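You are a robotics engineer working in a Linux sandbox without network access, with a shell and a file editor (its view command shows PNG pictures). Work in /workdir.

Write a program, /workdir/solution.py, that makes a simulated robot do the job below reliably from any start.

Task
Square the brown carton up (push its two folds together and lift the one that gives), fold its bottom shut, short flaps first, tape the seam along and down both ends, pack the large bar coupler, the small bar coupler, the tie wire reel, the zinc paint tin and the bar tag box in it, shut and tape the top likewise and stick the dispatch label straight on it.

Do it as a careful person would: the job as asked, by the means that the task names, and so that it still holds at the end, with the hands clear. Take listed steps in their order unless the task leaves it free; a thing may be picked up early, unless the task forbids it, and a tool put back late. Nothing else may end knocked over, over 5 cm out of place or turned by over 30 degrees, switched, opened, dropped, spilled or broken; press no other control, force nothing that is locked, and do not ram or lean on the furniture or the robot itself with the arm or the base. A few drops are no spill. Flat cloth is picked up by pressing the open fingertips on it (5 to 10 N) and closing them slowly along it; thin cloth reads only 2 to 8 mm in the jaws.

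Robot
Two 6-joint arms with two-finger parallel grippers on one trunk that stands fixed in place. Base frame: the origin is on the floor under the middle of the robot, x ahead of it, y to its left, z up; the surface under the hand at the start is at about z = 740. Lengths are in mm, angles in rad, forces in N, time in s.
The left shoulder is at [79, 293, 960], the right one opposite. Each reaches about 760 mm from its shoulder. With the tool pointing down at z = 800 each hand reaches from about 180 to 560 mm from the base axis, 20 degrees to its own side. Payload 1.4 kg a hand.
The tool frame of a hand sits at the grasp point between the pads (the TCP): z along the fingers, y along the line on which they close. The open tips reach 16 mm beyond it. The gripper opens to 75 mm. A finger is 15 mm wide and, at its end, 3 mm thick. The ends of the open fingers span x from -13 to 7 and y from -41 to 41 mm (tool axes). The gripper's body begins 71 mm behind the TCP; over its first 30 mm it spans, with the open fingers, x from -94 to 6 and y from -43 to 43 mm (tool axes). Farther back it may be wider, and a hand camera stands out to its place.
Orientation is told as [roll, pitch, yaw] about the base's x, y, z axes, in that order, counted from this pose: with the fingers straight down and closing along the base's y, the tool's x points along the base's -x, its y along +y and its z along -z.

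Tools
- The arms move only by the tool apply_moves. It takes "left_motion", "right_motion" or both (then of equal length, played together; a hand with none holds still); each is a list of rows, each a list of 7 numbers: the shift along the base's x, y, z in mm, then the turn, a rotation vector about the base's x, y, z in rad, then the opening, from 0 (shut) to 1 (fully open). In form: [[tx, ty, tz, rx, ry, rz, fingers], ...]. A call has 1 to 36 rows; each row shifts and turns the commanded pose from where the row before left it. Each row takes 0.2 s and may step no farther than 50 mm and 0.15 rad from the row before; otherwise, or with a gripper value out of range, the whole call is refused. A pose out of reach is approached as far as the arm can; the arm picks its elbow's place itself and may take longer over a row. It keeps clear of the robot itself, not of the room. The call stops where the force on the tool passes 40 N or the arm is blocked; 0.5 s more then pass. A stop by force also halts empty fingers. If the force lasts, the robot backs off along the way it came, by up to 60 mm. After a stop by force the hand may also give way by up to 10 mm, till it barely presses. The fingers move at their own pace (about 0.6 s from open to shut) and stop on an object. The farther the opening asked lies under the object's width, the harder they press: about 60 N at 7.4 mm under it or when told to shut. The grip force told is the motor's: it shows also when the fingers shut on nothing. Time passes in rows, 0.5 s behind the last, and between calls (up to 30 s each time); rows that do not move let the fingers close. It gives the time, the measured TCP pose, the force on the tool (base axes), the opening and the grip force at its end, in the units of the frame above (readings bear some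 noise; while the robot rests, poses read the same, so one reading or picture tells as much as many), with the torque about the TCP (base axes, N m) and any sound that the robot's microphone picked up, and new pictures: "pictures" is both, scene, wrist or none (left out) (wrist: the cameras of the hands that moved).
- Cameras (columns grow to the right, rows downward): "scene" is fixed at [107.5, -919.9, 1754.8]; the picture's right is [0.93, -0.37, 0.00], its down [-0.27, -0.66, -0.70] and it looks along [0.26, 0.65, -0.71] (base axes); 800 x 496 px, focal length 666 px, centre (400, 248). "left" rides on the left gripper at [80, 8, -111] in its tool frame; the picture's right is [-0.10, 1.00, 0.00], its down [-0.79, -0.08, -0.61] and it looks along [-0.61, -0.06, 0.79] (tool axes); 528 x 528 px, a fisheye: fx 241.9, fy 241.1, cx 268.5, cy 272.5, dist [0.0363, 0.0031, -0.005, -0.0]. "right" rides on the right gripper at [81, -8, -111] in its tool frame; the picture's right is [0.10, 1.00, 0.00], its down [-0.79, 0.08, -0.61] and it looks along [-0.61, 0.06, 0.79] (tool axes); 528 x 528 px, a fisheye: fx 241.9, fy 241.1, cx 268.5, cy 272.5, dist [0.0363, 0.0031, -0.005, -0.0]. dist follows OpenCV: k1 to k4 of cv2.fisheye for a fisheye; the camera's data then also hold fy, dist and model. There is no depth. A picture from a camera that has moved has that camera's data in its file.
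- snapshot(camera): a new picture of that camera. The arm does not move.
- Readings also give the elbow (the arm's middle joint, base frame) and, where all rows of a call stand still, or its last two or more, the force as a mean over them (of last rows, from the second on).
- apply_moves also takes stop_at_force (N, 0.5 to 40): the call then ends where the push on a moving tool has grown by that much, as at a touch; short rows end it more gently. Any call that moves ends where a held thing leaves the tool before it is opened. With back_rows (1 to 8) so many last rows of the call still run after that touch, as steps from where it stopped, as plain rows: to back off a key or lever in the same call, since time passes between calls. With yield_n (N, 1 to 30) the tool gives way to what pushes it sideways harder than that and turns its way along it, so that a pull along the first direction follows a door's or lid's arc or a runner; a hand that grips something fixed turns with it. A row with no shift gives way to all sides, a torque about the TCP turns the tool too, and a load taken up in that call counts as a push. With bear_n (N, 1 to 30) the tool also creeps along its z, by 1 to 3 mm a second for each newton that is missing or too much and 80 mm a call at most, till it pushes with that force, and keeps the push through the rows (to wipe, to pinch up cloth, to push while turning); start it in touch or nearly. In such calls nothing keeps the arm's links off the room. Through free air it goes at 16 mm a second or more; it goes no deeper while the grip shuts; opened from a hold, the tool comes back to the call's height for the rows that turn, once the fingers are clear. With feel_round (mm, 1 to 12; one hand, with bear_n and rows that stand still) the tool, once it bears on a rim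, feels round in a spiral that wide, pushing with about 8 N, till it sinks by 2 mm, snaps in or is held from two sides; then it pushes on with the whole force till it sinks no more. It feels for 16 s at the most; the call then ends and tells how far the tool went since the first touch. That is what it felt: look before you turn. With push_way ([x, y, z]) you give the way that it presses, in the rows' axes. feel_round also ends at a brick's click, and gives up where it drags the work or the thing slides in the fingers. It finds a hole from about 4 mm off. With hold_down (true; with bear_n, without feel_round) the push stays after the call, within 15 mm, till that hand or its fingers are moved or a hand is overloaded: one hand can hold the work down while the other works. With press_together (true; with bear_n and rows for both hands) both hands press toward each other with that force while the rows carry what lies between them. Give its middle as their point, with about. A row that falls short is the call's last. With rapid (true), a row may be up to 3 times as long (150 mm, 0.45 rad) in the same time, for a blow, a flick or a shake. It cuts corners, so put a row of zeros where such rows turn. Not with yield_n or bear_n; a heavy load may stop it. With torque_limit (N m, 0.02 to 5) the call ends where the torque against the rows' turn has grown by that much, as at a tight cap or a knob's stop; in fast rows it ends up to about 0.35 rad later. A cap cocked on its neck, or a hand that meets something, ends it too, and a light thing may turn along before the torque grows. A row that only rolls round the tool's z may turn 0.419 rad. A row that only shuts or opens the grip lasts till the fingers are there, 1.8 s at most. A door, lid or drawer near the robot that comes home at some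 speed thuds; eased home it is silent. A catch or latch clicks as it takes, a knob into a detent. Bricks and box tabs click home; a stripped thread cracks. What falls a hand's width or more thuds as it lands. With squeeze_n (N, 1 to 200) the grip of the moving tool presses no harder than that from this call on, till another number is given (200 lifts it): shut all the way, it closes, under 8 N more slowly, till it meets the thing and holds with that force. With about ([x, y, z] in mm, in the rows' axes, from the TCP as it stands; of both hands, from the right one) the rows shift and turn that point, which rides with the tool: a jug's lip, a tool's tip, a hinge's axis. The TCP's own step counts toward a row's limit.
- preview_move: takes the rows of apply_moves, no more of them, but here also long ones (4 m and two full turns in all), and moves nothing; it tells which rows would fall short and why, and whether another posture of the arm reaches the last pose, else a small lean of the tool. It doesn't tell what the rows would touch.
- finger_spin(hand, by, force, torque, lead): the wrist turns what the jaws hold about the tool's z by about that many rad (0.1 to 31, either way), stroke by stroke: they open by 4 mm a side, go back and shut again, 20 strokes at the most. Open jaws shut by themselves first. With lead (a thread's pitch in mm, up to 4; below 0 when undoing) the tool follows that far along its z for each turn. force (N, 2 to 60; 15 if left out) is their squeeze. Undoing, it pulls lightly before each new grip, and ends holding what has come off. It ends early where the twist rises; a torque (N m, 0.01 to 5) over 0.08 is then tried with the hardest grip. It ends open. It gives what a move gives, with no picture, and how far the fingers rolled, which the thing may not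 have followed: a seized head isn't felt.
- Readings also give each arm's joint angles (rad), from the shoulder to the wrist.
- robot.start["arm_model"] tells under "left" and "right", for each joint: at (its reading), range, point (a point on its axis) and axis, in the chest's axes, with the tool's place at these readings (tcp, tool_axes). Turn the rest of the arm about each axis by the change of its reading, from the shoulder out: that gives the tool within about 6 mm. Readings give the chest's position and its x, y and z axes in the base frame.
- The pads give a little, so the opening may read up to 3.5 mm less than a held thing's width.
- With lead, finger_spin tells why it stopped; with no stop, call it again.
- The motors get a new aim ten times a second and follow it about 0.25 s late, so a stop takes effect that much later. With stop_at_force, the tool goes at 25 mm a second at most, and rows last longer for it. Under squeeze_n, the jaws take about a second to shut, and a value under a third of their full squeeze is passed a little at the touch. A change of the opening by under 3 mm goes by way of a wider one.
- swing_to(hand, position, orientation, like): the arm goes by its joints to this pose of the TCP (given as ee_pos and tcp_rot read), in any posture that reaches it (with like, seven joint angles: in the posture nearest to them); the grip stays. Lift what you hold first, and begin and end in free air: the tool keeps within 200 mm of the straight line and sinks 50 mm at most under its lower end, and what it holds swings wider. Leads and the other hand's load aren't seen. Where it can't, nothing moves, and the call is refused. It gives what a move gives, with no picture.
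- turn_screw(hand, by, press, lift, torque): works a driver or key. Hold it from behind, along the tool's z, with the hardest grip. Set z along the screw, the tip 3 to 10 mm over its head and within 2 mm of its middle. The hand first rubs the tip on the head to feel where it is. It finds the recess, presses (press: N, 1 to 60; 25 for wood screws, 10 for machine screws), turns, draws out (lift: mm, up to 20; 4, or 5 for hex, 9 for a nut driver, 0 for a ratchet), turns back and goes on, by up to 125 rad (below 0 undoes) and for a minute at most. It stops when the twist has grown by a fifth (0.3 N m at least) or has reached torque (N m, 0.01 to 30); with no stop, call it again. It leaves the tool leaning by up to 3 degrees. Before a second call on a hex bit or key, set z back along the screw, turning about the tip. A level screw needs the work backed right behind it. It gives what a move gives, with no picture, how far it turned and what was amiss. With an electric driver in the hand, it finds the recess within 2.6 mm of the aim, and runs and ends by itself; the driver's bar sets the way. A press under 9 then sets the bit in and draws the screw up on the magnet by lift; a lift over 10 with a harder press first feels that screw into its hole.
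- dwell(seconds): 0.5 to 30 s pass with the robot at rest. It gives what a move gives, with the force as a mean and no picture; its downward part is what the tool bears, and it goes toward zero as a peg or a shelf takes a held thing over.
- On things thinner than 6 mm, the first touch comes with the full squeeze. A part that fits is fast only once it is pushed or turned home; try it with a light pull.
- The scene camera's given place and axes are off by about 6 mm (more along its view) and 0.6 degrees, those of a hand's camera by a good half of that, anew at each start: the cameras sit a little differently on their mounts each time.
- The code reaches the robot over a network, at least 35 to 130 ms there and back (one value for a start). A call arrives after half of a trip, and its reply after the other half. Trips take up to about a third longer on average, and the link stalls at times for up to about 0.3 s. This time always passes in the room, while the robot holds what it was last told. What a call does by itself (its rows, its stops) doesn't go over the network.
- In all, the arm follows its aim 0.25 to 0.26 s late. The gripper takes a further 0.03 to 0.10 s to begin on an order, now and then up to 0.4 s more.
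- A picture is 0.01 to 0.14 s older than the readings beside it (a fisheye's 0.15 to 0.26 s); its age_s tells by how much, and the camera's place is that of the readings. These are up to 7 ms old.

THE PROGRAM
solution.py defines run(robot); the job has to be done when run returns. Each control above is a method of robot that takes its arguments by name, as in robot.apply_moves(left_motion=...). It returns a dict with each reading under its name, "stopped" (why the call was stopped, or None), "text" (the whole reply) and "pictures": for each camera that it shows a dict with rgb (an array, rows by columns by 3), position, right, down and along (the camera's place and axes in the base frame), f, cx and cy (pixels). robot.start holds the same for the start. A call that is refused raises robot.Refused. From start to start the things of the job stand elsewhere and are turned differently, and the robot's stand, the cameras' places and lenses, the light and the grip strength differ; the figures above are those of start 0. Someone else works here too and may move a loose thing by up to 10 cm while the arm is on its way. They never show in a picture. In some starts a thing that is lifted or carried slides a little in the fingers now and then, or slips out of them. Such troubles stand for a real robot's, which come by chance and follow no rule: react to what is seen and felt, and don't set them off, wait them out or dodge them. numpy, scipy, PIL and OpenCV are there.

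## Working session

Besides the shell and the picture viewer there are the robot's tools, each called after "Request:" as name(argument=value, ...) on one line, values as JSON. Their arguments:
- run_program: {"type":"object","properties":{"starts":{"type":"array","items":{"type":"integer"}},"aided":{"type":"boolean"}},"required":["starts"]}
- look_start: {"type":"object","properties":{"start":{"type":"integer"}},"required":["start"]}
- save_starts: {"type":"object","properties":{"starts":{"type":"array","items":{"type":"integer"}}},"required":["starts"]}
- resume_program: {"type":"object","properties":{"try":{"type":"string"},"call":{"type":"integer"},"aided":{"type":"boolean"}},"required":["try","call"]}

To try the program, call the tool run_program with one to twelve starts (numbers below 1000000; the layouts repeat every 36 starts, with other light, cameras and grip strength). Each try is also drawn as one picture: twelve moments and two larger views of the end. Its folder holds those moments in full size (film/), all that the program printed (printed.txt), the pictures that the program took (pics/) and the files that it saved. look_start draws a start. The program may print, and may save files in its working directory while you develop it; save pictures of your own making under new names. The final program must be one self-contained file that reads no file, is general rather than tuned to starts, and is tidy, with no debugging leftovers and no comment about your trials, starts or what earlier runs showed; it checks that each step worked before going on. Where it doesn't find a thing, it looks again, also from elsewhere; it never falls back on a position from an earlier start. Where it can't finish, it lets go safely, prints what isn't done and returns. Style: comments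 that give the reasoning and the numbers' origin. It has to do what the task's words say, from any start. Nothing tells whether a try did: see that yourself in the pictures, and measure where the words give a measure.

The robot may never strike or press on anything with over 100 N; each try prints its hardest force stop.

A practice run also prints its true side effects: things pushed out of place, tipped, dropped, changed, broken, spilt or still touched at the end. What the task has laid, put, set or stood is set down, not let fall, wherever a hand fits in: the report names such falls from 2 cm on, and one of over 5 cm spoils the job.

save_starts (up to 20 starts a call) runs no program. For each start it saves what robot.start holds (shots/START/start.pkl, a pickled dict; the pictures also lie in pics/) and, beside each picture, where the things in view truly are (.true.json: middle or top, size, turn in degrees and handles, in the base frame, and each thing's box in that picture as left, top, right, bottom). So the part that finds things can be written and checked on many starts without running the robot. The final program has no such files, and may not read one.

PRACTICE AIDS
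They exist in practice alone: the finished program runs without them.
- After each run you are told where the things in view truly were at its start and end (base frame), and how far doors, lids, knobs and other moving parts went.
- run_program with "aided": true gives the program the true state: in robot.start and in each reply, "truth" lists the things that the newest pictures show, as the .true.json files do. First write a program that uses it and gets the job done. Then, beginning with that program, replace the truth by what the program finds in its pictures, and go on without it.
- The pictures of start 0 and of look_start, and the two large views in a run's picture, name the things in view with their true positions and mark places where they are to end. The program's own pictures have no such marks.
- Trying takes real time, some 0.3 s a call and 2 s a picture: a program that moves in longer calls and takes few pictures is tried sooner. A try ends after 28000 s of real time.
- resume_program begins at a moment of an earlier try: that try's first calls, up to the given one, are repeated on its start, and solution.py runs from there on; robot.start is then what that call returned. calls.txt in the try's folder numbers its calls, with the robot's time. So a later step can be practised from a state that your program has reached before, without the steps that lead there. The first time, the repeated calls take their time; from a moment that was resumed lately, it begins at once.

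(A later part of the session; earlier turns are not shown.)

```bash
cd /workdir; wc -l src/*.py; cat src/00_head.py src/10_geometry.py src/20_arm.py
```

```text
    30 src/00_head.py
    89 src/10_geometry.py
   237 src/20_arm.py
   199 src/30_things.py
   366 src/40_motion.py
   344 src/50_vision.py
   144 src/55_calibrate.py
   240 src/57_survey.py
    55 src/58_handle.py
   174 src/60_square.py
   155 src/62_turn.py
   147 src/64_flaps.py
   324 src/66_tape.py
   248 src/68_pack.py
   156 src/70_label.py
   109 src/90_run.py
  3017 total
"""Erect, tape, pack, shut and label the brown carton with two light arms.

The arms are soft and read their own poses badly, so the program

* first calibrates both arms and all cameras on the outline of the flat carton,
* keeps a model of everything on the bench, which it fits to new pictures before it touches a
  thing and after each step, to see whether the step worked,
* asks for forces rather than positions wherever a hand presses on something.

Lengths are in mm, forces in N and torques in N m. Joint angles and rotation vectors are in rad,
all other angles in degrees. Sizes of the things and of the hand were measured in pictures.
"""
import copy
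import itertools
import math
from dataclasses import dataclass, field, replace
from functools import partial

import cv2
import numpy as np
from scipy.ndimage import gaussian_filter1d
from scipy.spatial.transform import Rotation

cv2.setNumThreads(1)

BENCH = 740.0  # height of the bench top, as the task gives it


class Setback(Exception):
    """A move or a step did not come out as it should."""
# ---------------------------------------------------------------------------------------------
# Geometry
# ---------------------------------------------------------------------------------------------

def vec(*values):
    return np.array(values, float)


ZERO, UP = vec(0, 0, 0), vec(0, 0, 1)
DOWNWARD = np.diag([-1.0, 1.0, -1.0])  # the tool's axes at roll = pitch = yaw = 0


def sin(degrees):
    return math.sin(math.radians(degrees))


def cos(degrees):
    return math.cos(math.radians(degrees))


def norm(v):
    return np.linalg.norm(v, axis=-1)


def unit(v):
    return v / (norm(v)[..., None] + 1e-12)


def apart(one, other):
    return math.hypot(one.x - other.x, one.y - other.y)


def wrap(degrees, period=360):
    return (degrees + period / 2) % period - period / 2


def about(axis, radians):
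    """Rotation matrices about the x (0), y (1) or z (2) axis, for one angle or for many."""
    i, j = (axis + 1) % 3, (axis + 2) % 3
    m = np.zeros(np.shape(radians) + (3, 3))
    m[..., axis, axis] = 1
    m[..., i, i] = m[..., j, j] = np.cos(radians)
    m[..., j, i] = np.sin(radians)
    m[..., i, j] = -m[..., j, i]
    return m


def rx(degrees):
    return about(0, math.radians(degrees))


def ry(degrees):
    return about(1, math.radians(degrees))


def rz(degrees):
    return about(2, math.radians(degrees))


def rotation(vector):
    return Rotation.from_rotvec(vector).as_matrix()


def turn_between(old, new):
    """The rotation vector, in base axes, that takes the axes `old` to `new`."""
    return Rotation.from_matrix(new @ np.swapaxes(old, -1, -2)).as_rotvec()


def pointing(heading, dip, roll=0.0):
    """Tool axes with the fingers `dip` below level; at roll 0 the camera hangs under the hand."""
    return rz(heading) @ ry(dip - 90) @ DOWNWARD @ rz(roll)


@dataclass(frozen=True)
class Frame:
    origin: np.ndarray
    axes: np.ndarray

    def __call__(self, x, y, z):
        return self.origin + self.axes @ vec(x, y, z)

    def world(self, points):
        return self.origin + points @ self.axes.T

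    def local(self, points):
        return (points - self.origin) @ self.axes

    def child(self, origin, axes=np.eye(3)):
        return Frame(self(*origin), self.axes @ axes)
# ---------------------------------------------------------------------------------------------
# The arms
# ---------------------------------------------------------------------------------------------

# Link lengths and joint ranges follow from robot.start["arm_model"].
UPPER_ARM, FOREARM, FOREARM_BEND, WRIST, HAND, CRANK = 264.0, 252.24, 0.2402, 74.0, 166.2, 44.1
JOINT_MIN = vec(-2.583, -1.535, FOREARM_BEND + 0.1, -1.535, 0.035, -2.059)
JOINT_MAX = vec(3.019, 2.059, 3.054, 1.535, 3.106, 2.059)
STIFFNESS = vec(80, 80, 80, 10, 10, 10)  # N m per rad between a joint's command and its reading
DRAG = 0.0045  # rad by which friction keeps a moving joint behind its command
LINK_WEIGHTS = (14.4, 9.6, 4.6, 9.8)  # upper arm, forearm, wrist and hand; only their ratio counts
FLEX_SHARE = vec(0, 0.3, 0.6, 1, 0, 0)  # the thinner a link, the more it bends unseen per N m
FULL_GAP = 75.0
TIP = vec(-1, 0, 16)  # the middle of the fingers' ends, in the tool frame

# What the readings do not show, and its likely size: six joint offsets, shift and tilt of the
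# arm's foot, shift and tilt of the camera on the hand, and the links' flex (rad per N m).
FAULT_SPREAD = np.r_[[0.05] * 6, [8] * 3, [0.004] * 3, [2.5] * 3, [0.005] * 3, 0.0015]
USUAL_FAULTS = np.r_[np.zeros(18), 0.003]

# One finger as rows of balls: (z, thickness, radius, x of each ball), in the tool frame.
FINGER_ROWS = ((13, 3, 3.5, (-1,)), (5, 4, 4.5, (-8, 1)), (-5, 6, 5.5, (-16, -6, 4)),
               (-18, 12, 8, (-27, -12, 3)), (-34, 21, 11.5, (-41, -20, 0)),
               (-55, 30, 15, (-77, -53, -29, -5)))
FINGERS = np.array([(x, side * (thick - r), z, r, side) for z, thick, r, xs in FINGER_ROWS
                    for x in xs for side in (-1, 1)])
PAD_BALLS = 12  # so many of the first balls make up the pads, which are meant to touch things
# The rest of the hand: slide plate, crank, motor, camera rod and camera.
HAND_BODY = np.array([(x, y, -78, 15) for x in (-80, -56, -32, -8) for y in (-29, 29)]
                     + [(-80, 0, -76, 15), (-8, 0, -76, 15), (-78, 0, -95, 14)]
                     + [(-CRANK, 0, z, 31) for z in (-105, -135, -166)]
                     + [(x, 0, -117, 9) for x in range(-4, 61, 13)] + [(85, 8, -117, 18)], float)
# The motor that stands out from the wrist, from the knuckle and in the wrist's axes.
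WRIST_MOTOR = np.array([(-15, 0, -45, 36), (-62, 0, -8, 37), (-77, 0, 15, 18), (-77, 14, 3, 18),
                        (-77, -14, 3, 18)], float)
BOX_CORNERS = np.array(list(itertools.product((-1, 1), repeat=3)), float)


def headroom(axes, normal):
    """How far the shut hand, apart from its pads, keeps from a plane that its tips touch."""
    balls = np.vstack([FINGERS[PAD_BALLS:, :4], HAND_BODY])
    return ((balls[:, :3] - TIP) @ (normal @ axes) - balls[:, 3]).min() + 3


@dataclass(frozen=True)
class Aim:
    """Where the point `at` of the tool is to be, and what the hand is to exert there."""
    point: np.ndarray
    axes: np.ndarray
    gap: float = 0.0
    force: np.ndarray = field(default_factory=ZERO.copy)
    at: np.ndarray = field(default_factory=TIP.copy)
    torque: np.ndarray = field(default_factory=ZERO.copy)

    @property
    def tool(self):
        return Frame(self.point - self.axes @ self.at, self.axes)

    def but(self, **changes):
        return replace(self, **changes)

    def shifted(self, step):
        return self.but(point=self.point + step)

    def eased(self):
        return self.but(force=ZERO, torque=ZERO)

    def back(self, distance):
        """The same pose drawn back along the fingers, without force."""
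        return self.eased().shifted(-distance * self.axes[:, 2])

    def toward(self, goal, shares):
        """Aims on the straight way to `goal`."""
        start, turn = self.tool(*goal.at), turn_between(self.axes, goal.axes)
        return [goal.but(point=start + s * (goal.point - start),
                         axes=rotation(s * turn) @ self.axes,
                         force=self.force + s * (goal.force - self.force),
                         torque=self.torque + s * (goal.torque - self.torque)) for s in shares]


@dataclass(frozen=True)
class Load:
    """A thing in a hand: its frame and the balls that cover it, both in the tool frame."""
    thing: object
    frame: Frame
    balls: np.ndarray
    weight: float
    centre: np.ndarray


class Posture:
    """The links of an arm at joint angles `q` (one row of six for each posture)."""

    def __init__(self, side, q):
        column, pitch = about(2, -side * q[:, 0]), q[:, 1] + q[:, 2]
        self.foot = np.broadcast_to(vec(60, 300 * side, 960), (len(q), 3))
        self.shoulder = self.foot + 20 * column[..., 0]
        self.elbow = self.shoulder + UPPER_ARM * (column @ about(1, q[:, 1]))[..., 2]
        self.wrist = self.elbow + FOREARM * (column @ about(1, pitch - FOREARM_BEND))[..., 2]
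        self.forearm_root = self.elbow - 60 * (column @ about(1, pitch))[..., 0]
        self.lead_loop = self.elbow + column @ about(1, pitch) @ vec(-96, 0, 44)
        self.wrist_axes = column @ about(1, pitch + q[:, 3])
        self.knuckle = self.wrist + WRIST * self.wrist_axes[..., 2]
        self.axes = (self.wrist_axes @ about(0, -side * (q[:, 4] - math.pi / 2))
                     @ about(2, -side * q[:, 5]))
        self.tcp = self.knuckle + self.axes @ vec(CRANK, 0, HAND)
        self.pivots = np.stack([self.foot, self.shoulder, self.elbow, self.wrist,
                                self.knuckle, self.knuckle], 1)
        self.hinges = np.stack([-side * column[..., 2]] + [column[..., 1]] * 3
                               + [-side * self.wrist_axes[..., 0], -side * self.axes[..., 2]], 1)

    def torques(self, points, forces, torques=ZERO):
        """The joint torques with which the arm exerts these forces at these points."""
        moments = np.cross(points[:, None] - self.pivots, forces[..., None, :]) / 1000
        return ((moments + torques[..., None, :]) * self.hinges).sum(-1)

    def own_weight(self):
        """The joint torques that hold the arm itself up."""
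        middles = ((self.shoulder + self.elbow) / 2, (self.elbow + self.wrist) / 2,
                   0.2 * self.wrist + 0.8 * self.knuckle, self.knuckle + 56 * self.axes[..., 2])
        return sum(self.torques(middle, weight * UP) * (np.arange(6) <= last)
                   for middle, weight, last in zip(middles, LINK_WEIGHTS, (1, 2, 3, 5)))


class Arm:
    """One arm. All poses and joint angles are true ones unless they are called `read`."""

    def __init__(self, name):
        self.name = name
        self.side = 1 if name == "left" else -1
        self.faults = USUAL_FAULTS.copy()
        self.aim = None  # what it was last asked for
        self.sent = None  # the command that the robot holds for it, in read coordinates
        self.adrift = False  # a stop has reset that command, so it is known only roughly
        self.effort = np.zeros(6)  # joint torques asked for beyond the arm's own weight
        self.lead = np.zeros(6)  # what is added to the command against the expected friction
        self.trim = np.zeros(6)  # and what is added because the readings showed it missing
        self.read = np.zeros(6)
        self.gap = FULL_GAP
        self.load = None

    def inverse(self, tcp, axes):
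        """Joint angles for many poses, and how far (rad) each keeps from the joints' ends."""
        knuckle = tcp - axes @ vec(CRANK, 0, HAND) - vec(60, 300 * self.side, 960)
        azimuth = np.arctan2(knuckle[:, 1], knuckle[:, 0])
        local = about(2, -azimuth) @ axes
        pitch = (np.arctan2(local[:, 0, 2], local[:, 2, 2]) + 0.8) % (2 * math.pi) - 0.8
        lean = -np.arcsin(np.clip(local[:, 1, 2], -1, 1))
        local = about(0, -lean) @ about(1, -pitch) @ local
        roll = np.arctan2(local[:, 1, 0], local[:, 0, 0])
        out = norm(knuckle[:, :2]) - 20 - WRIST * np.sin(pitch)
        up = knuckle[:, 2] - WRIST * np.cos(pitch)
        stretch = (out ** 2 + up ** 2 - UPPER_ARM ** 2 - FOREARM ** 2) / (2 * UPPER_ARM * FOREARM)
        bend = np.arccos(np.clip(stretch, -1, 1))
        lift = np.arctan2(out, up) - np.arctan2(FOREARM * np.sin(bend),
                                                UPPER_ARM + FOREARM * np.cos(bend))
        elbow = bend + FOREARM_BEND
        q = np.stack([-self.side * azimuth, lift, elbow, pitch - lift - elbow,
                      math.pi / 2 - self.side * lean, -self.side * roll], 1)
        return q, np.minimum(q - JOINT_MIN, JOINT_MAX - q).min(1) - np.maximum(stretch - 1, 0)

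    def footing(self, faults=None):
        """The frame in which the ideal arm stands: shifted and tilted about its foot."""
        faults = self.faults if faults is None else faults
        foot, tilt = vec(60, 300 * self.side, 960), rotation(faults[9:12])
        return Frame(foot + faults[6:9] - tilt @ foot, tilt)

    def solve(self, aims):
        footing = self.footing()
        axes = np.array([aim.axes for aim in aims])
        tcp = np.array([aim.point - aim.axes @ aim.at for aim in aims])
        return self.inverse(footing.local(tcp), footing.axes.T @ axes)

    def efforts(self, q, aims):
        """The joint torques that carry the load and exert what the aims ask for."""
        posture = Posture(self.side, q)
        effort = posture.torques(*(np.array([getattr(aim, part) for aim in aims])
                                   for part in ("point", "force", "torque")))
        if self.load:
            effort += posture.torques(posture.tcp + posture.axes @ self.load.centre,
                                      self.load.weight * UP)
        return effort

    def strain(self, q, effort):
        return -FLEX_SHARE * (Posture(self.side, q).own_weight() + effort)

    def commands(self, q, effort):
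        """Read joint angles to command so that the soft arm gets to `q` and exerts `effort`."""
        return q - self.faults[:6] - self.faults[18] * self.strain(q, effort) + effort / STIFFNESS

    def true_joints(self, read=None, effort=None, faults=None):
        read = self.read[None] if read is None else read
        effort = self.effort[None] if effort is None else effort
        faults = self.faults if faults is None else faults
        return read + faults[:6] + faults[18] * self.strain(read, effort)

    def tools(self, q, faults=None):
        posture, footing = Posture(self.side, q), self.footing(faults)
        return [footing.child(tcp, axes) for tcp, axes in zip(posture.tcp, posture.axes)]

    @property
    def tool(self):
        """Where the tool is now."""
        return self.tools(self.true_joints())[0]

    def holds(self, *names):
        return self.load is not None and self.load.thing.name in names

    @property
    def lag(self):
        """How far the point that was last aimed with is from its aim."""
        return self.tool(*self.aim.at) - self.aim.point

    def told_balls(self, aims):
        """The arm as the robot checks it against itself: at its commands, and without a load."""
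        q = self.solve(aims)[0]
        ideal = Arm(self.name)
        balls = np.concatenate(ideal.balls(self.commands(q, self.efforts(q, aims)), self.gap), 1)
        return balls[:, balls[0, :, 3] > 12]

    def balls(self, q, gaps):
        """Balls (x, y, z, radius) that cover the hand with its load, and the arm's links."""
        posture, footing = Posture(self.side, q), self.footing()
        parts = [FINGERS[:, :4], HAND_BODY * vec(1, self.side, 1, 1)]
        hand = np.tile(np.vstack(parts + ([self.load.balls] if self.load else [])), (len(q), 1, 1))
        hand[:, :len(FINGERS), 1] += np.reshape(gaps, (-1, 1)) / 2 * FINGERS[:, 4]
        hand[..., :3] = posture.tcp[:, None] + hand[..., :3] @ np.swapaxes(posture.axes, 1, 2)
        links = [(posture.shoulder + s * (posture.elbow - posture.shoulder), 46)
                 for s in (0, 0.2, 0.4, 0.6, 0.8, 1)]
        links += [(posture.forearm_root + s * (posture.wrist - posture.forearm_root), 38)
                  for s in (0, 0.2, 0.4, 0.6, 0.8, 1)]
        links += [(posture.knuckle + posture.wrist_axes @ ball[:3], ball[3]) for ball in WRIST_MOTOR]
        links += [(posture.lead_loop, 46)]
        links = np.stack([np.c_[centre, np.full(len(q), r)] for centre, r in links], 1)
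        for group in (hand, links):
            group[..., :3] = footing.world(group[..., :3])
        return hand, links
```

```bash
cd /workdir; cat src/30_things.py src/40_motion.py
```

```text
# ---------------------------------------------------------------------------------------------
# The things on the bench
# ---------------------------------------------------------------------------------------------

@dataclass(frozen=True)
class Prism:
    """A convex outline (anticlockwise, in the frame's x and y) drawn out to +-`half` along z."""
    name: str
    frame: Frame
    outline: np.ndarray
    half: float

    @property
    def extent(self):
        return np.r_[np.abs(self.outline).max(0), self.half]

    @property
    def round(self):
        return len(self.outline) > 8

    def distance(self, points):
        """From the points to the box, or for a round outline the cylinder, that holds it."""
        local = self.frame.local(points)
        if self.round:
            beyond = np.stack([norm(local[..., :2]), np.abs(local[..., 2])], -1) - self.extent[1:]
        else:
            beyond = np.abs(local) - self.extent
        return norm(np.maximum(beyond, 0)) + np.minimum(beyond.max(-1), 0)

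    def hull(self):
        """Points all over its sides."""
        ring = np.vstack(np.linspace(self.outline, np.roll(self.outline, 1, 0),
                                     24 // len(self.outline), endpoint=False))
        return self.frame.world(np.vstack([np.c_[ring, np.full(len(ring), z)]
                                           for z in np.linspace(-self.half, self.half, 4)]))

    def balls(self):
        """Balls (x, y, z, radius) that nearly fill it."""
        radius = max(self.extent.min(), 8)
        reach = np.maximum(self.extent - radius, 0)
        spots = np.array(list(itertools.product(*(
            np.linspace(-r, r, 1 + math.ceil(1.5 * r / radius)) for r in reach))))
        if self.round:
            spots[:, :2] *= np.minimum(reach[0] / (norm(spots[:, :2]) + 1e-9), 1)[:, None]
        return np.c_[self.frame.world(spots), np.full(len(spots), radius + 2)]


def block(name, frame, size):
    corners = np.array([(1, 1), (-1, 1), (-1, -1), (1, -1)]) * vec(*size[:2]) / 2
    return Prism(name, frame, corners, size[2] / 2)


def rod(name, frame, diameter, length, sides=20):
    angles = np.arange(sides) * 2 * math.pi / sides
    return Prism(name, frame, diameter / 2 * np.c_[np.cos(angles), np.sin(angles)], length / 2)


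LARGE, SMALL, REEL, TIN, TAGS = ("large bar coupler", "small bar coupler", "tie wire reel",
                                 "zinc paint tin", "bar tag box")
GUN, LABEL, FEEDER = "tape gun", "dispatch label", "label feeder"
# Length, width and height. A thing's own x runs along its length.
SIZES = {LARGE: (60, 37, 32), SMALL: (50, 30, 26), REEL: (56, 56, 30), TIN: (52, 52, 40),
         TAGS: (75, 45, 30), GUN: (127, 20, 58), FEEDER: (118, 120, 75), LABEL: (114, 76, 0.4)}
GOODS = LARGE, SMALL, REEL, TIN, TAGS
WEIGHTS = {LARGE: 3.2, SMALL: 1.5, REEL: 1.5, TIN: 1.2, TAGS: 0.6, GUN: 4.0}  # as the wrist tells
# The gun's length, width and frame are those of its handle, with x toward the nose.
ROLLER, ROLLER_RADIUS = vec(227.5, -32, 0), 12.0
TAPE_ROLL, GUN_CENTRE = vec(125, 26.5, 0), vec(112, 15, 0)
LABEL_LEAD = 26.0  # the label's middle lies so far before the feeder's; 24 mm of it stand free
# All things lie flat at first. One that slips out of the fingers may come to lie otherwise.
FLAT, ON_SIDE, ON_END, ON_BACK = range(4)
LIES = np.eye(3), rx(90), rz(90) @ ry(-90) @ rx(180), rx(180)
# The robot's own beam and mast.
TRUNK = (block("trunk", Frame(vec(35, 0, 823), np.eye(3)), (250, 900, 60)),
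         rod("trunk", Frame(vec(-59, 0, 1300), np.eye(3)), 70, 900))


@dataclass(frozen=True)
class Thing:
    name: str
    x: float
    y: float
    yaw: float
    foot: float = BENCH
    lie: int = FLAT

    @property
    def size(self):
        return np.abs(LIES[self.lie]) @ SIZES[self.name]

    @property
    def round(self):
        """Whether it looks the same from all sides."""
        return self.name in (REEL, TIN) and self.lie == FLAT

    @property
    def frame(self):
        return Frame(vec(self.x, self.y, self.foot + self.size[2] / 2), rz(self.yaw))

    @property
    def centre(self):
        """Its centre of gravity, in its frame."""
        return LIES[self.lie] @ GUN_CENTRE * (self.name == GUN)

    def changed(self, by):
        return replace(self, x=self.x + by[0], y=self.y + by[1], yaw=self.yaw + by[2])

    def taken(self, held):
        """The thing as a hand's load, lying at the frame `held` in it."""
        return Load(self, held, np.vstack([prism.balls() for prism in self.prisms(held)]),
                    WEIGHTS[self.name], held.world(self.centre))

    def prisms(self, frame=None):
        name, frame = self.name, (frame or self.frame).child(ZERO, LIES[self.lie])
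        if name == GUN:  # its side plate matters only when that is on top
            return [block(name, frame, (127, 20, 28)),
                    rod(name, frame.child(TAPE_ROLL), 106, 49),
                    rod(name, frame.child(ROLLER), 2 * ROLLER_RADIUS, 52),
                    block(name, frame.child((135, 0, -27)), (180, 62, 2))][:3 + (self.lie != FLAT)]
        length, width, height = SIZES[name]
        if name in (LARGE, SMALL):  # hexagonal bars lying on a flat
            return [rod(name, frame.child(ZERO, rz(90) @ rx(90)), width, length, 6)]
        if name in (REEL, TIN):
            return [rod(name, frame, width, height)]
        label = block(name, frame.child((LABEL_LEAD, 0, height / 2)), SIZES[LABEL])
        return [block(name, frame, SIZES[name]), label][:1 + (name == FEEDER)]


LENGTH, WIDTH, CARD, FLAP = 240.0, 170.0, 3.5, 86.0  # inside sizes, card thickness, flap depth
LONG_RIM, SHORT_RIM = 50.5, 47.0  # from the walls' middle to the long and short flaps' creases
FLOOR = BENCH + 2 * CARD
SIDES = ("left", "right", "near", "far")
OPEN, SHUT = (0.0,) * 4, (90.0,) * 4


@dataclass(frozen=True)
class Carton:
    """The carton. Its frame is in the middle of the four walls: x to the far long wall, y to the
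    left end and z out of the upper mouth. When it is `lying`, that mouth faces the robot and the
    far wall is on top. `corner` is 2 degrees when it is flat and 90 when it is square."""
    x: float
    y: float
    yaw: float
    lying: bool = True
    corner: float = 2.0
    upper: tuple = OPEN  # how far the flaps are folded in, in the order of SIDES
    lower: tuple = OPEN
    name = "carton"

    @property
    def frame(self):
        if self.lying:
            height = CARD + WIDTH / 2 * sin(self.corner)
        else:
            height = LONG_RIM + max(CARD / 2, FLAP * cos(min(self.lower[2:])))
        return Frame(vec(self.x, self.y, BENCH + height), rz(self.yaw) @ ry(-90 * self.lying))

    @property
    def ground(self):
        """The level frame on the bench under the carton's middle."""
        return Frame(vec(self.x, self.y, BENCH), rz(self.yaw))

    @property
    def taped(self):
        return SHUT in (self.upper, self.lower)

    def changed(self, by):
        """The carton with x, y, yaw and, if given, its corner changed by so much."""
        return replace(self, x=self.x + by[0], y=self.y + by[1], yaw=self.yaw + by[2],
                       corner=max(self.corner + sum(by[3:]), 1))

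    def covers(self, points):
        return (np.abs(self.ground.local(points)[..., :2]) < (WIDTH / 2, LENGTH / 2)).all(-1)

    def folded(self, **angles):
        return replace(self, upper=tuple(map(angles.get, SIDES, self.upper)))

    def wall(self, side):
        """The frame in the middle of a wall: x out of the carton, y along the wall, z as ours."""
        across = vec(sin(self.corner), -cos(self.corner), 0)
        middle, heading = {"left": (vec(0, LENGTH / 2, 0), self.corner),
                           "right": (vec(0, -LENGTH / 2, 0), self.corner + 180),
                           "near": (-WIDTH / 2 * across, 180), "far": (WIDTH / 2 * across, 0)}[side]
        return self.frame.child(middle, rz(heading)).child((CARD / 2, 0, 0))

    def flap(self, side, angle, end=1):
        """The frame in the middle of a flap's crease: x out of its outer face, z to its edge."""
        rim = SHORT_RIM if side in SIDES[:2] else LONG_RIM
        return self.wall(side).child((0, 0, end * rim), rx(90 - 90 * end) @ ry(-angle))

    def prisms(self):
        parts = []
        for i, side in enumerate(SIDES):
            span, rim = (WIDTH, SHORT_RIM) if i < 2 else (LENGTH, LONG_RIM)
            parts.append(block(f"carton {side} wall", self.wall(side), (CARD, span, 2 * rim)))
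            for end, word, angles in ((1, "upper", self.upper), (-1, "lower", self.lower)):
                middle = self.flap(side, angles[i], end).child((0, 0, FLAP / 2))
                parts.append(block(f"carton {word} {side} flap", middle, (CARD, span - 6, FLAP)))
        return parts
# ---------------------------------------------------------------------------------------------
# Moving
# ---------------------------------------------------------------------------------------------

ROW_TIME, ROWS_PER_CALL = 0.2, 36
ROW_SHIFT, ROW_TURN = 45.0, 0.135  # nine tenths of what apply_moves allows in one row
FAR = 80.0  # clearances beyond this are all alike
ROBOT_BERTH = 15.0  # the robot refuses poses that come near itself, so keep further from it
PARKED = {name: Aim(vec(390, 290 * side, 1240), pointing(-15 * side, 25))  # out of all ways
          for name, side in (("left", 1), ("right", -1))}


class Halted(Setback):
    """The robot ended a call early."""


def between(first, second):
    """The least distance between two sets of balls, for each posture."""
    a, b = first[..., :3] - vec(400, 0, 900), second[..., :3] - vec(400, 0, 900)
    squares = ((a ** 2).sum(-1)[..., None] + (b ** 2).sum(-1)[..., None, :]
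               - 2 * a @ np.swapaxes(b, -1, -2))
    return (np.sqrt(np.maximum(squares, 0)) - first[..., 3:] - second[..., None, :, 3]).min((1, 2))


class Rig:
    """The robot and what is known of the things around it."""

    def __init__(self, robot):
        self.robot = robot
        self.arms = self.left, self.right = Arm("left"), Arm("right")
        self.things = {}  # by name; a thing that is in a hand is that arm's load instead
        self.fixtures = []  # other shapes to keep clear of
        self.bench = None  # a prism whose outline is the bench top's
        self.random = np.random.default_rng(0)
        self.attempt = 0  # how often the present step has failed
        self.maybe = ()  # how else the carton may lie, should the present move go wrong
        self.gun_home = None  # where the gun belongs
        self.tape_laid = False  # the gun has done its run, but is not yet back there
        self.fallen = []  # the names of things that have slipped and are yet to be found
        self.label = None  # the label's frame, once it lies on the carton
        self.scene_faults = np.zeros(6)  # shift and tilt of the scene camera, in its own axes
        self.casts = {}  # each camera's colour cast
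        self.take(robot.start)
        for arm in self.arms:
            self.reset(arm, arm.gap)

    @property
    def carton(self):
        return self.things[Carton.name]

    @property
    def loose(self):
        return [thing for name, thing in self.things.items() if name in GOODS and thing.foot < FLOOR]

    @property
    def packed(self):
        return [thing for name, thing in self.things.items() if name in GOODS and thing.foot >= FLOOR]

    def note(self, thing):
        if thing.name == Carton.name:  # what is packed goes along
            for good in self.packed:
                x, y, _ = thing.ground.world(self.carton.ground.local(good.frame.origin))
                self.note(replace(good, x=x, y=y, yaw=good.yaw + thing.yaw - self.carton.yaw))
        self.things[thing.name] = thing
        return thing

    def other(self, arm):
        return self.right if arm is self.left else self.left

    def take(self, reply):
        """Take over the readings of a reply."""
        for arm in self.arms:
            axes = Rotation.from_euler("xyz", reply[arm.name + "_tcp_rot"]).as_matrix() @ DOWNWARD
            arm.read = arm.inverse(vec(*reply[arm.name + "_ee_pos"])[None], axes[None])[0][0]
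            arm.gap = float(reply[arm.name + "_finger_gap"])

    def reset(self, arm, gap):
        """The robot's command for this arm is where the arm stands."""
        arm.sent = arm.read
        arm.effort = arm.lead = arm.trim = np.zeros(6)
        arm.aim = Aim(arm.tool(*TIP), arm.tool.axes, min(gap, FULL_GAP))

    # -- clearance ------------------------------------------------------------------------------

    def obstacles(self, ignore=()):
        shapes = [prism for thing in self.things.values() for prism in thing.prisms()]
        return [shape for shape in shapes + self.fixtures if not shape.name.startswith(ignore)]

    def gauge(self, arm, ignore=(), touch=(), beside=True):
        """A function of joint angles and gaps that tells how much room the arm has there.

        Shapes whose names begin as in `ignore` do not count, those in `touch` (and the "bench")
        do not count for the pads. `beside` lists the other arm's aims; True takes it where it is
        and False leaves it out."""
        shapes = [(shape, 0) for shape in self.obstacles(ignore)]
        shapes += [(shape, ROBOT_BERTH) for shape in TRUNK]
        bounds = [shape.frame.world(BOX_CORNERS * shape.extent) for shape, _ in shapes]
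        other = self.other(arm)
        if beside:
            aims = [other.aim] if beside is True else beside
            others = np.vstack(np.concatenate(other.balls(other.solve(aims)[0], other.gap), 1))
            others = others[others[:, 3] > 7]

        def room(q, gaps):
            hand, links = arm.balls(q, np.maximum(gaps, arm.gap) if arm.load else gaps)
            balls = np.concatenate([hand, links[:, 3:]], 1)
            pads = np.arange(balls.shape[1]) < PAD_BALLS
            pads[len(FINGERS) + len(HAND_BODY):hand.shape[1]] = True  # the load touches, too
            free = balls[..., 2] - balls[..., 3] - BENCH
            if "bench" in touch:
                free[:, pads] = FAR
            low, high = balls[..., :3] - balls[..., 3:] - FAR, balls[..., :3] + balls[..., 3:] + FAR
            for (shape, berth), corners in zip(shapes, bounds):
                near = ((high > corners.min(0)) & (low < corners.max(0))).all(-1)
                if shape.name.startswith(touch):
                    near[:, pads] = False
                if near.any():
                    some = balls[near]
                    free[near] = np.minimum(free[near],
                                            shape.distance(some[:, :3]) - some[:, 3] - berth)
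            stout = balls[0, :, 3] > 7
            own = between(hand[:, stout[:hand.shape[1]]], links[:, :10]) - ROBOT_BERTH
            free = np.where(own > 0, free.min(1), np.minimum(free.min(1), own))
            if beside:
                free = np.minimum(free, between(balls[:, stout], others) - ROBOT_BERTH)
            return free
        return room

    def rate(self, arm, ways, enough=20.0, beside=True, **rules):
        """For each way (a list of aims) the least room on it, up to `enough`. Nearness to the
        joints' ends counts alike: 0.1 rad is worth 10 mm."""
        aims = [aim for way in ways for aim in way]
        q, spare = arm.solve(aims)
        command = arm.commands(q, arm.efforts(q, aims))
        # Near full stretch a radian of the elbow is worth few millimetres.
        spare = np.minimum(spare + 0.05, np.minimum((command - JOINT_MIN) * vec(1, 1, 0.4, 1, 1, 1),
                                                    JOINT_MAX - command).min(1))
        starts = np.cumsum([0] + [len(way) for way in ways[:-1]])
        scores = np.minimum(100 * spare - 1000 * np.maximum(0.03 - spare, 0), enough)
        reachable = np.minimum.reduceat(scores, starts) > 0
        check = np.flatnonzero(np.repeat(reachable, [len(way) for way in ways]))
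        gaps, room = np.array([aim.gap for aim in aims]), self.gauge(arm, beside=beside, **rules)
        other = self.other(arm)
        others = [other.told_balls([other.aim] if beside is True else beside)] if beside else []
        for chunk in filter(len, np.array_split(check, len(check) // 300 + 1)):
            told = arm.told_balls([aims[i] for i in chunk])
            own = ([between(told, np.vstack(balls)) for balls in others]
                   + [(shape.distance(told[..., :3]) - told[..., 3]).min(1) for shape in TRUNK])
            scores[chunk] = np.min([scores[chunk], room(q[chunk], gaps[chunk]),
                                    np.min(own, 0) - ROBOT_BERTH], 0)
        return np.minimum.reduceat(scores, starts) - 100 * ~reachable

    def best(self, arm, make, choices, cost=None, least=0.0, **rules):
        """The choice for which make(*choice) is the roomiest way, less its cost (in mm)."""
        choices = list(choices)
        scores = self.rate(arm, [make(*choice) for choice in choices], **rules)
        costs = np.array([cost(*choice) if cost else 0 for choice in choices])
        if scores.max() < least:
            raise Setback(f"the {arm.name} hand has no room ({scores.max():.0f} mm at best)")
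        return choices[int(np.argmax(np.where(scores >= least, scores - costs, -np.inf)))]

    # -- playing rows ---------------------------------------------------------------------------

    def play(self, tracks, **options):
        """Send tracks {arm: (joint angles, efforts, gaps)} of equal length as rows."""
        commands = {}
        for arm, (q, effort, _) in tracks.items():
            command = arm.commands(q, effort) + arm.trim
            for row, step in zip(command, np.diff(q, axis=0, prepend=arm.solve([arm.aim])[0])):
                arm.lead = np.clip(arm.lead + 1.5 * step, -DRAG, DRAG)
                row += arm.lead
            commands[arm] = np.vstack([arm.sent, command])
        # Cut up any step that would be too long for one row.
        parts = 1
        for arm, command in commands.items():
            posture = Posture(arm.side, command)
            parts = np.maximum(parts, np.ceil(np.maximum(
                norm(np.diff(posture.tcp, axis=0)) / (ROW_SHIFT + 2),
                norm(turn_between(posture.axes[:-1], posture.axes[1:])) / (ROW_TURN + 0.005))))
        times = np.r_[0, np.concatenate([i + np.arange(1, n + 1) / n for i, n in enumerate(parts)])]
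        steps = np.ceil(times[1:]).astype(int) - 1
        rows = {}
        for arm, command in commands.items():
            fine = np.stack([np.interp(times, np.arange(len(command)), c) for c in command.T], 1)
            posture = Posture(arm.side, fine)
            rows[arm] = np.c_[np.diff(posture.tcp, axis=0),
                              turn_between(posture.axes[:-1], posture.axes[1:]),
                              np.clip(tracks[arm][2][steps] / FULL_GAP, 0, 1)]
        for chunk in np.array_split(np.arange(len(steps)), math.ceil(len(steps) / ROWS_PER_CALL)):
            self.send({arm: rows[arm][chunk] for arm in rows}, **options)
        for arm, command in commands.items():
            arm.sent, arm.effort = command[-1], tracks[arm][1][-1]

    def send(self, rows, **options):
        motions = {arm.name + "_motion": np.round(part, 6).tolist() for arm, part in rows.items()}
        try:
            reply = self.robot.apply_moves(**motions, **options)
            trouble = reply["stopped"] or next(
                (f"{key}: {reply[key]}" for key in reply if "out of reach" in key), None)
            self.take(reply)
        except self.robot.Refused as refusal:
            trouble = f"refused: {refusal}"
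        if trouble:  # this sets the commands of both hands back to where they are
            for arm in self.arms:
                holding = arm.load or (arm.aim.gap == 0 and arm.gap < 8)
                self.reset(arm, 0.0 if holding else arm.gap)
                arm.adrift = True
            raise Halted(trouble)

    def move(self, ways, speed=80.0, **options):
        """Lead the hands along straight lines through their aims, {arm: aims}, in step."""
        last = {arm: arm.aim for arm in ways}
        samples = {arm: [] for arm in ways}
        for i in range(max(map(len, ways.values()))):
            goals = {arm: way[min(i, len(way) - 1)] for arm, way in ways.items()}
            # A turn counts as the way of a point 120 mm out, a change of force as the 5 mm
            # per N by which the arm gives.
            length = max(max(norm(goal.point - last[arm].tool(*goal.at)),
                             120 * norm(turn_between(last[arm].axes, goal.axes)),
                             5 * norm(goal.force - last[arm].force)) for arm, goal in goals.items())
            count = max(1, math.ceil(length / (speed * ROW_TIME)))
            for arm, goal in goals.items():
                samples[arm] += last[arm].toward(goal, np.arange(1, count + 1) / count)
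            last = goals
        tracks = {}
        for arm, aims in samples.items():
            q, spare = arm.solve(aims)
            if spare.min() < -0.1:
                raise Setback(f"the {arm.name} hand cannot reach")
            tracks[arm] = q, arm.efforts(q, aims), np.array([aim.gap for aim in aims])
        self.play(tracks, **options)
        for arm in ways:
            arm.aim = last[arm]

    def grip(self, arm, gap, **options):
        """Work the fingers alone; such a row lasts until they are there."""
        self.send({arm: np.array([[0] * 6 + [gap / FULL_GAP]] * 2)}, **options)
        arm.aim = arm.aim.but(gap=gap)

    def grasp(self, arm, thing, width, held):
        """Shut the fingers on a thing, which then lies at the frame `held` in the hand."""
        self.grip(arm, 0)
        print(f"  grasp {thing.name} {arm.gap:.1f} of {width:.0f}")  # DEV
        if not -6 < arm.gap - width < 5:  # the pads give by up to 3.5 mm
            raise Setback(f"the fingers have missed the {thing.name}")
        self.things.pop(thing.name, None)
        arm.load = thing.taken(held)

    def release(self, arm, thing, gap):
        """Open the fingers on a load that has been set down as `thing`."""
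        self.grip(arm, gap)
        arm.load, arm.aim = None, arm.aim.eased()
        self.note(thing)

    def settle(self, *arms, within=1.5):
        """In free air, add to the commands what friction has kept the joints from doing."""
        for _ in range(2):
            late = [arm for arm in arms if norm(arm.lag) > within]
            if not late:
                return
            for arm in late:
                missing = arm.solve([arm.aim])[0][0] - arm.true_joints()[0]
                arm.trim = np.clip(arm.trim + 0.8 * missing, -0.04, 0.04)
            self.move({arm: [arm.aim] for arm in late})

    # -- free travel ----------------------------------------------------------------------------

    def route(self, arm, goal, berth, **rules):
        """Corner postures of a free way to `goal`: two random trees, then cut short."""
        ends = arm.solve([arm.aim, goal])[0]
        gap, room = max(arm.aim.gap, goal.gap), self.gauge(arm, **rules)
        tight = np.minimum(room(ends, gap), berth) - 1.5

        def free(a, b):
            """Near a tight end the way need only be as roomy as that end."""
            q = np.linspace(a, b, int(np.abs(b - a) @ vec(25, 25, 20, 12, 9, 5)) + 2)
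            need = (tight + 30 * norm(q[:, None] - ends)).min(1)
            return (room(q, gap) >= np.minimum(need, berth)).all()

        if free(*ends):
            return ends
        trees = [[[ends[0]]], [[ends[1]]]]  # each tree is a list of ways from its root
        for turn in range(900):
            tree, facing = trees[turn % 2], trees[1 - turn % 2]
            slack = vec(0.5, 0.7, 0.7, 0.8, 0.6, 0.6) * min(0.2 + turn / 150, 1.2)  # short ways first
            target = self.random.uniform(
                *np.clip([ends.min(0) - slack, ends.max(0) + slack],
                         JOINT_MIN + arm.faults[:6] + 0.1, JOINT_MAX + arm.faults[:6] - 0.1))
            way = min(tree, key=lambda w: norm(w[-1] - target))
            new = way[-1] + unit(target - way[-1]) * min(norm(target - way[-1]),
                                                         self.random.uniform(0.1, 0.7))
            if not free(way[-1], new):
                continue
            tree.append(way + [new])
            rest = min(facing, key=lambda w: norm(w[-1] - new))
            if free(new, rest[-1]):
                corners = (way + [new] + rest[::-1])[::1 - 2 * (turn % 2)]
                break
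        else:
            raise Setback(f"the {arm.name} arm finds no free way")
        for _ in range(25):
            i, j = sorted(self.random.choice(len(corners) - 1, 2, replace=False))
            a, b = (corners[k] + self.random.random() * (corners[k + 1] - corners[k])
                    for k in (i, j))
            if free(a, b):
                corners = corners[:i + 1] + [a, b] + corners[j + 1:]
        return np.array(corners)

    def travel(self, goals, berth=25.0, pace=1.0, ignore=()):
        """Bring the hands to their goals, {arm: aim}, through free air: together if they then
        keep apart, else one after the other."""
        if len(goals) == 2:
            try:
                routes = {arm: self.route(arm, goal, berth, ignore=ignore, beside=False)
                          for arm, goal in goals.items()}
                tracks = self.paced(routes, pace)
                gaps = between(*(np.concatenate(arm.balls(tracks[arm], FULL_GAP), 1)
                                 for arm in self.arms))
                if gaps.min() >= min(berth + ROBOT_BERTH, gaps[0] - 2, gaps[-1] - 2):
                    return self.follow(tracks, goals)
            except Setback:
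                pass
            first = max(goals, key=lambda arm: self.rate(arm, [[goals[arm]]], enough=FAR)[0])
            for arm in (first, self.other(first)):
                self.travel({arm: goals[arm]}, berth, pace, ignore)
            return None
        routes = {arm: self.route(arm, goal, berth, ignore=ignore) for arm, goal in goals.items()}
        return self.follow(self.paced(routes, pace), goals) if goals else None

    @staticmethod
    def paced(routes, pace):
        """The routes cut into equally many rows, with a gentle start and end."""
        fine, clocks = {}, {}
        for arm, corners in routes.items():
            fine[arm] = np.vstack([np.linspace(a, b, 12) for a, b in zip(corners, corners[1:])])
            posture = Posture(arm.side, fine[arm])
            clocks[arm] = np.r_[0, np.cumsum(1e-6 + np.maximum.reduce([
                norm(np.diff(posture.tcp, axis=0)) / ROW_SHIFT,
                norm(turn_between(posture.axes[:-1], posture.axes[1:])) / ROW_TURN,
                np.abs(np.diff(fine[arm], axis=0)).max(1) / 0.2]))]
        count = math.ceil(max(clock[-1] for clock in clocks.values()) / pace)
        shares = np.r_[np.arange(count) + 0.6, count] / count
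        return {arm: np.stack([np.interp(shares * clock[-1], clock, q) for q in fine[arm].T], 1)
                for arm, clock in clocks.items()}

    def follow(self, tracks, goals):
        for arm in tracks:
            arm.trim = np.zeros(6)
        self.play({arm: (q, arm.efforts(q, [goals[arm].eased()] * len(q)),
                         np.full(len(q), goals[arm].gap)) for arm, q in tracks.items()})
        for arm, goal in goals.items():
            arm.aim = goal.eased()
            if arm.adrift:
                self.anchor(arm)

    def anchor(self, arm):
        """Rows are relative, so after a stop tell the robot the command outright."""
        posture = Posture(arm.side, arm.sent[None])
        angles = Rotation.from_matrix(posture.axes[0] @ DOWNWARD).as_euler("xyz")
        try:
            self.take(self.robot.swing_to(hand=arm.name, position=posture.tcp[0].tolist(),
                                          orientation=angles.tolist(),
                                          like=np.insert(arm.sent, 2, 0).tolist()))
            arm.adrift = False
        except self.robot.Refused:
            pass
```

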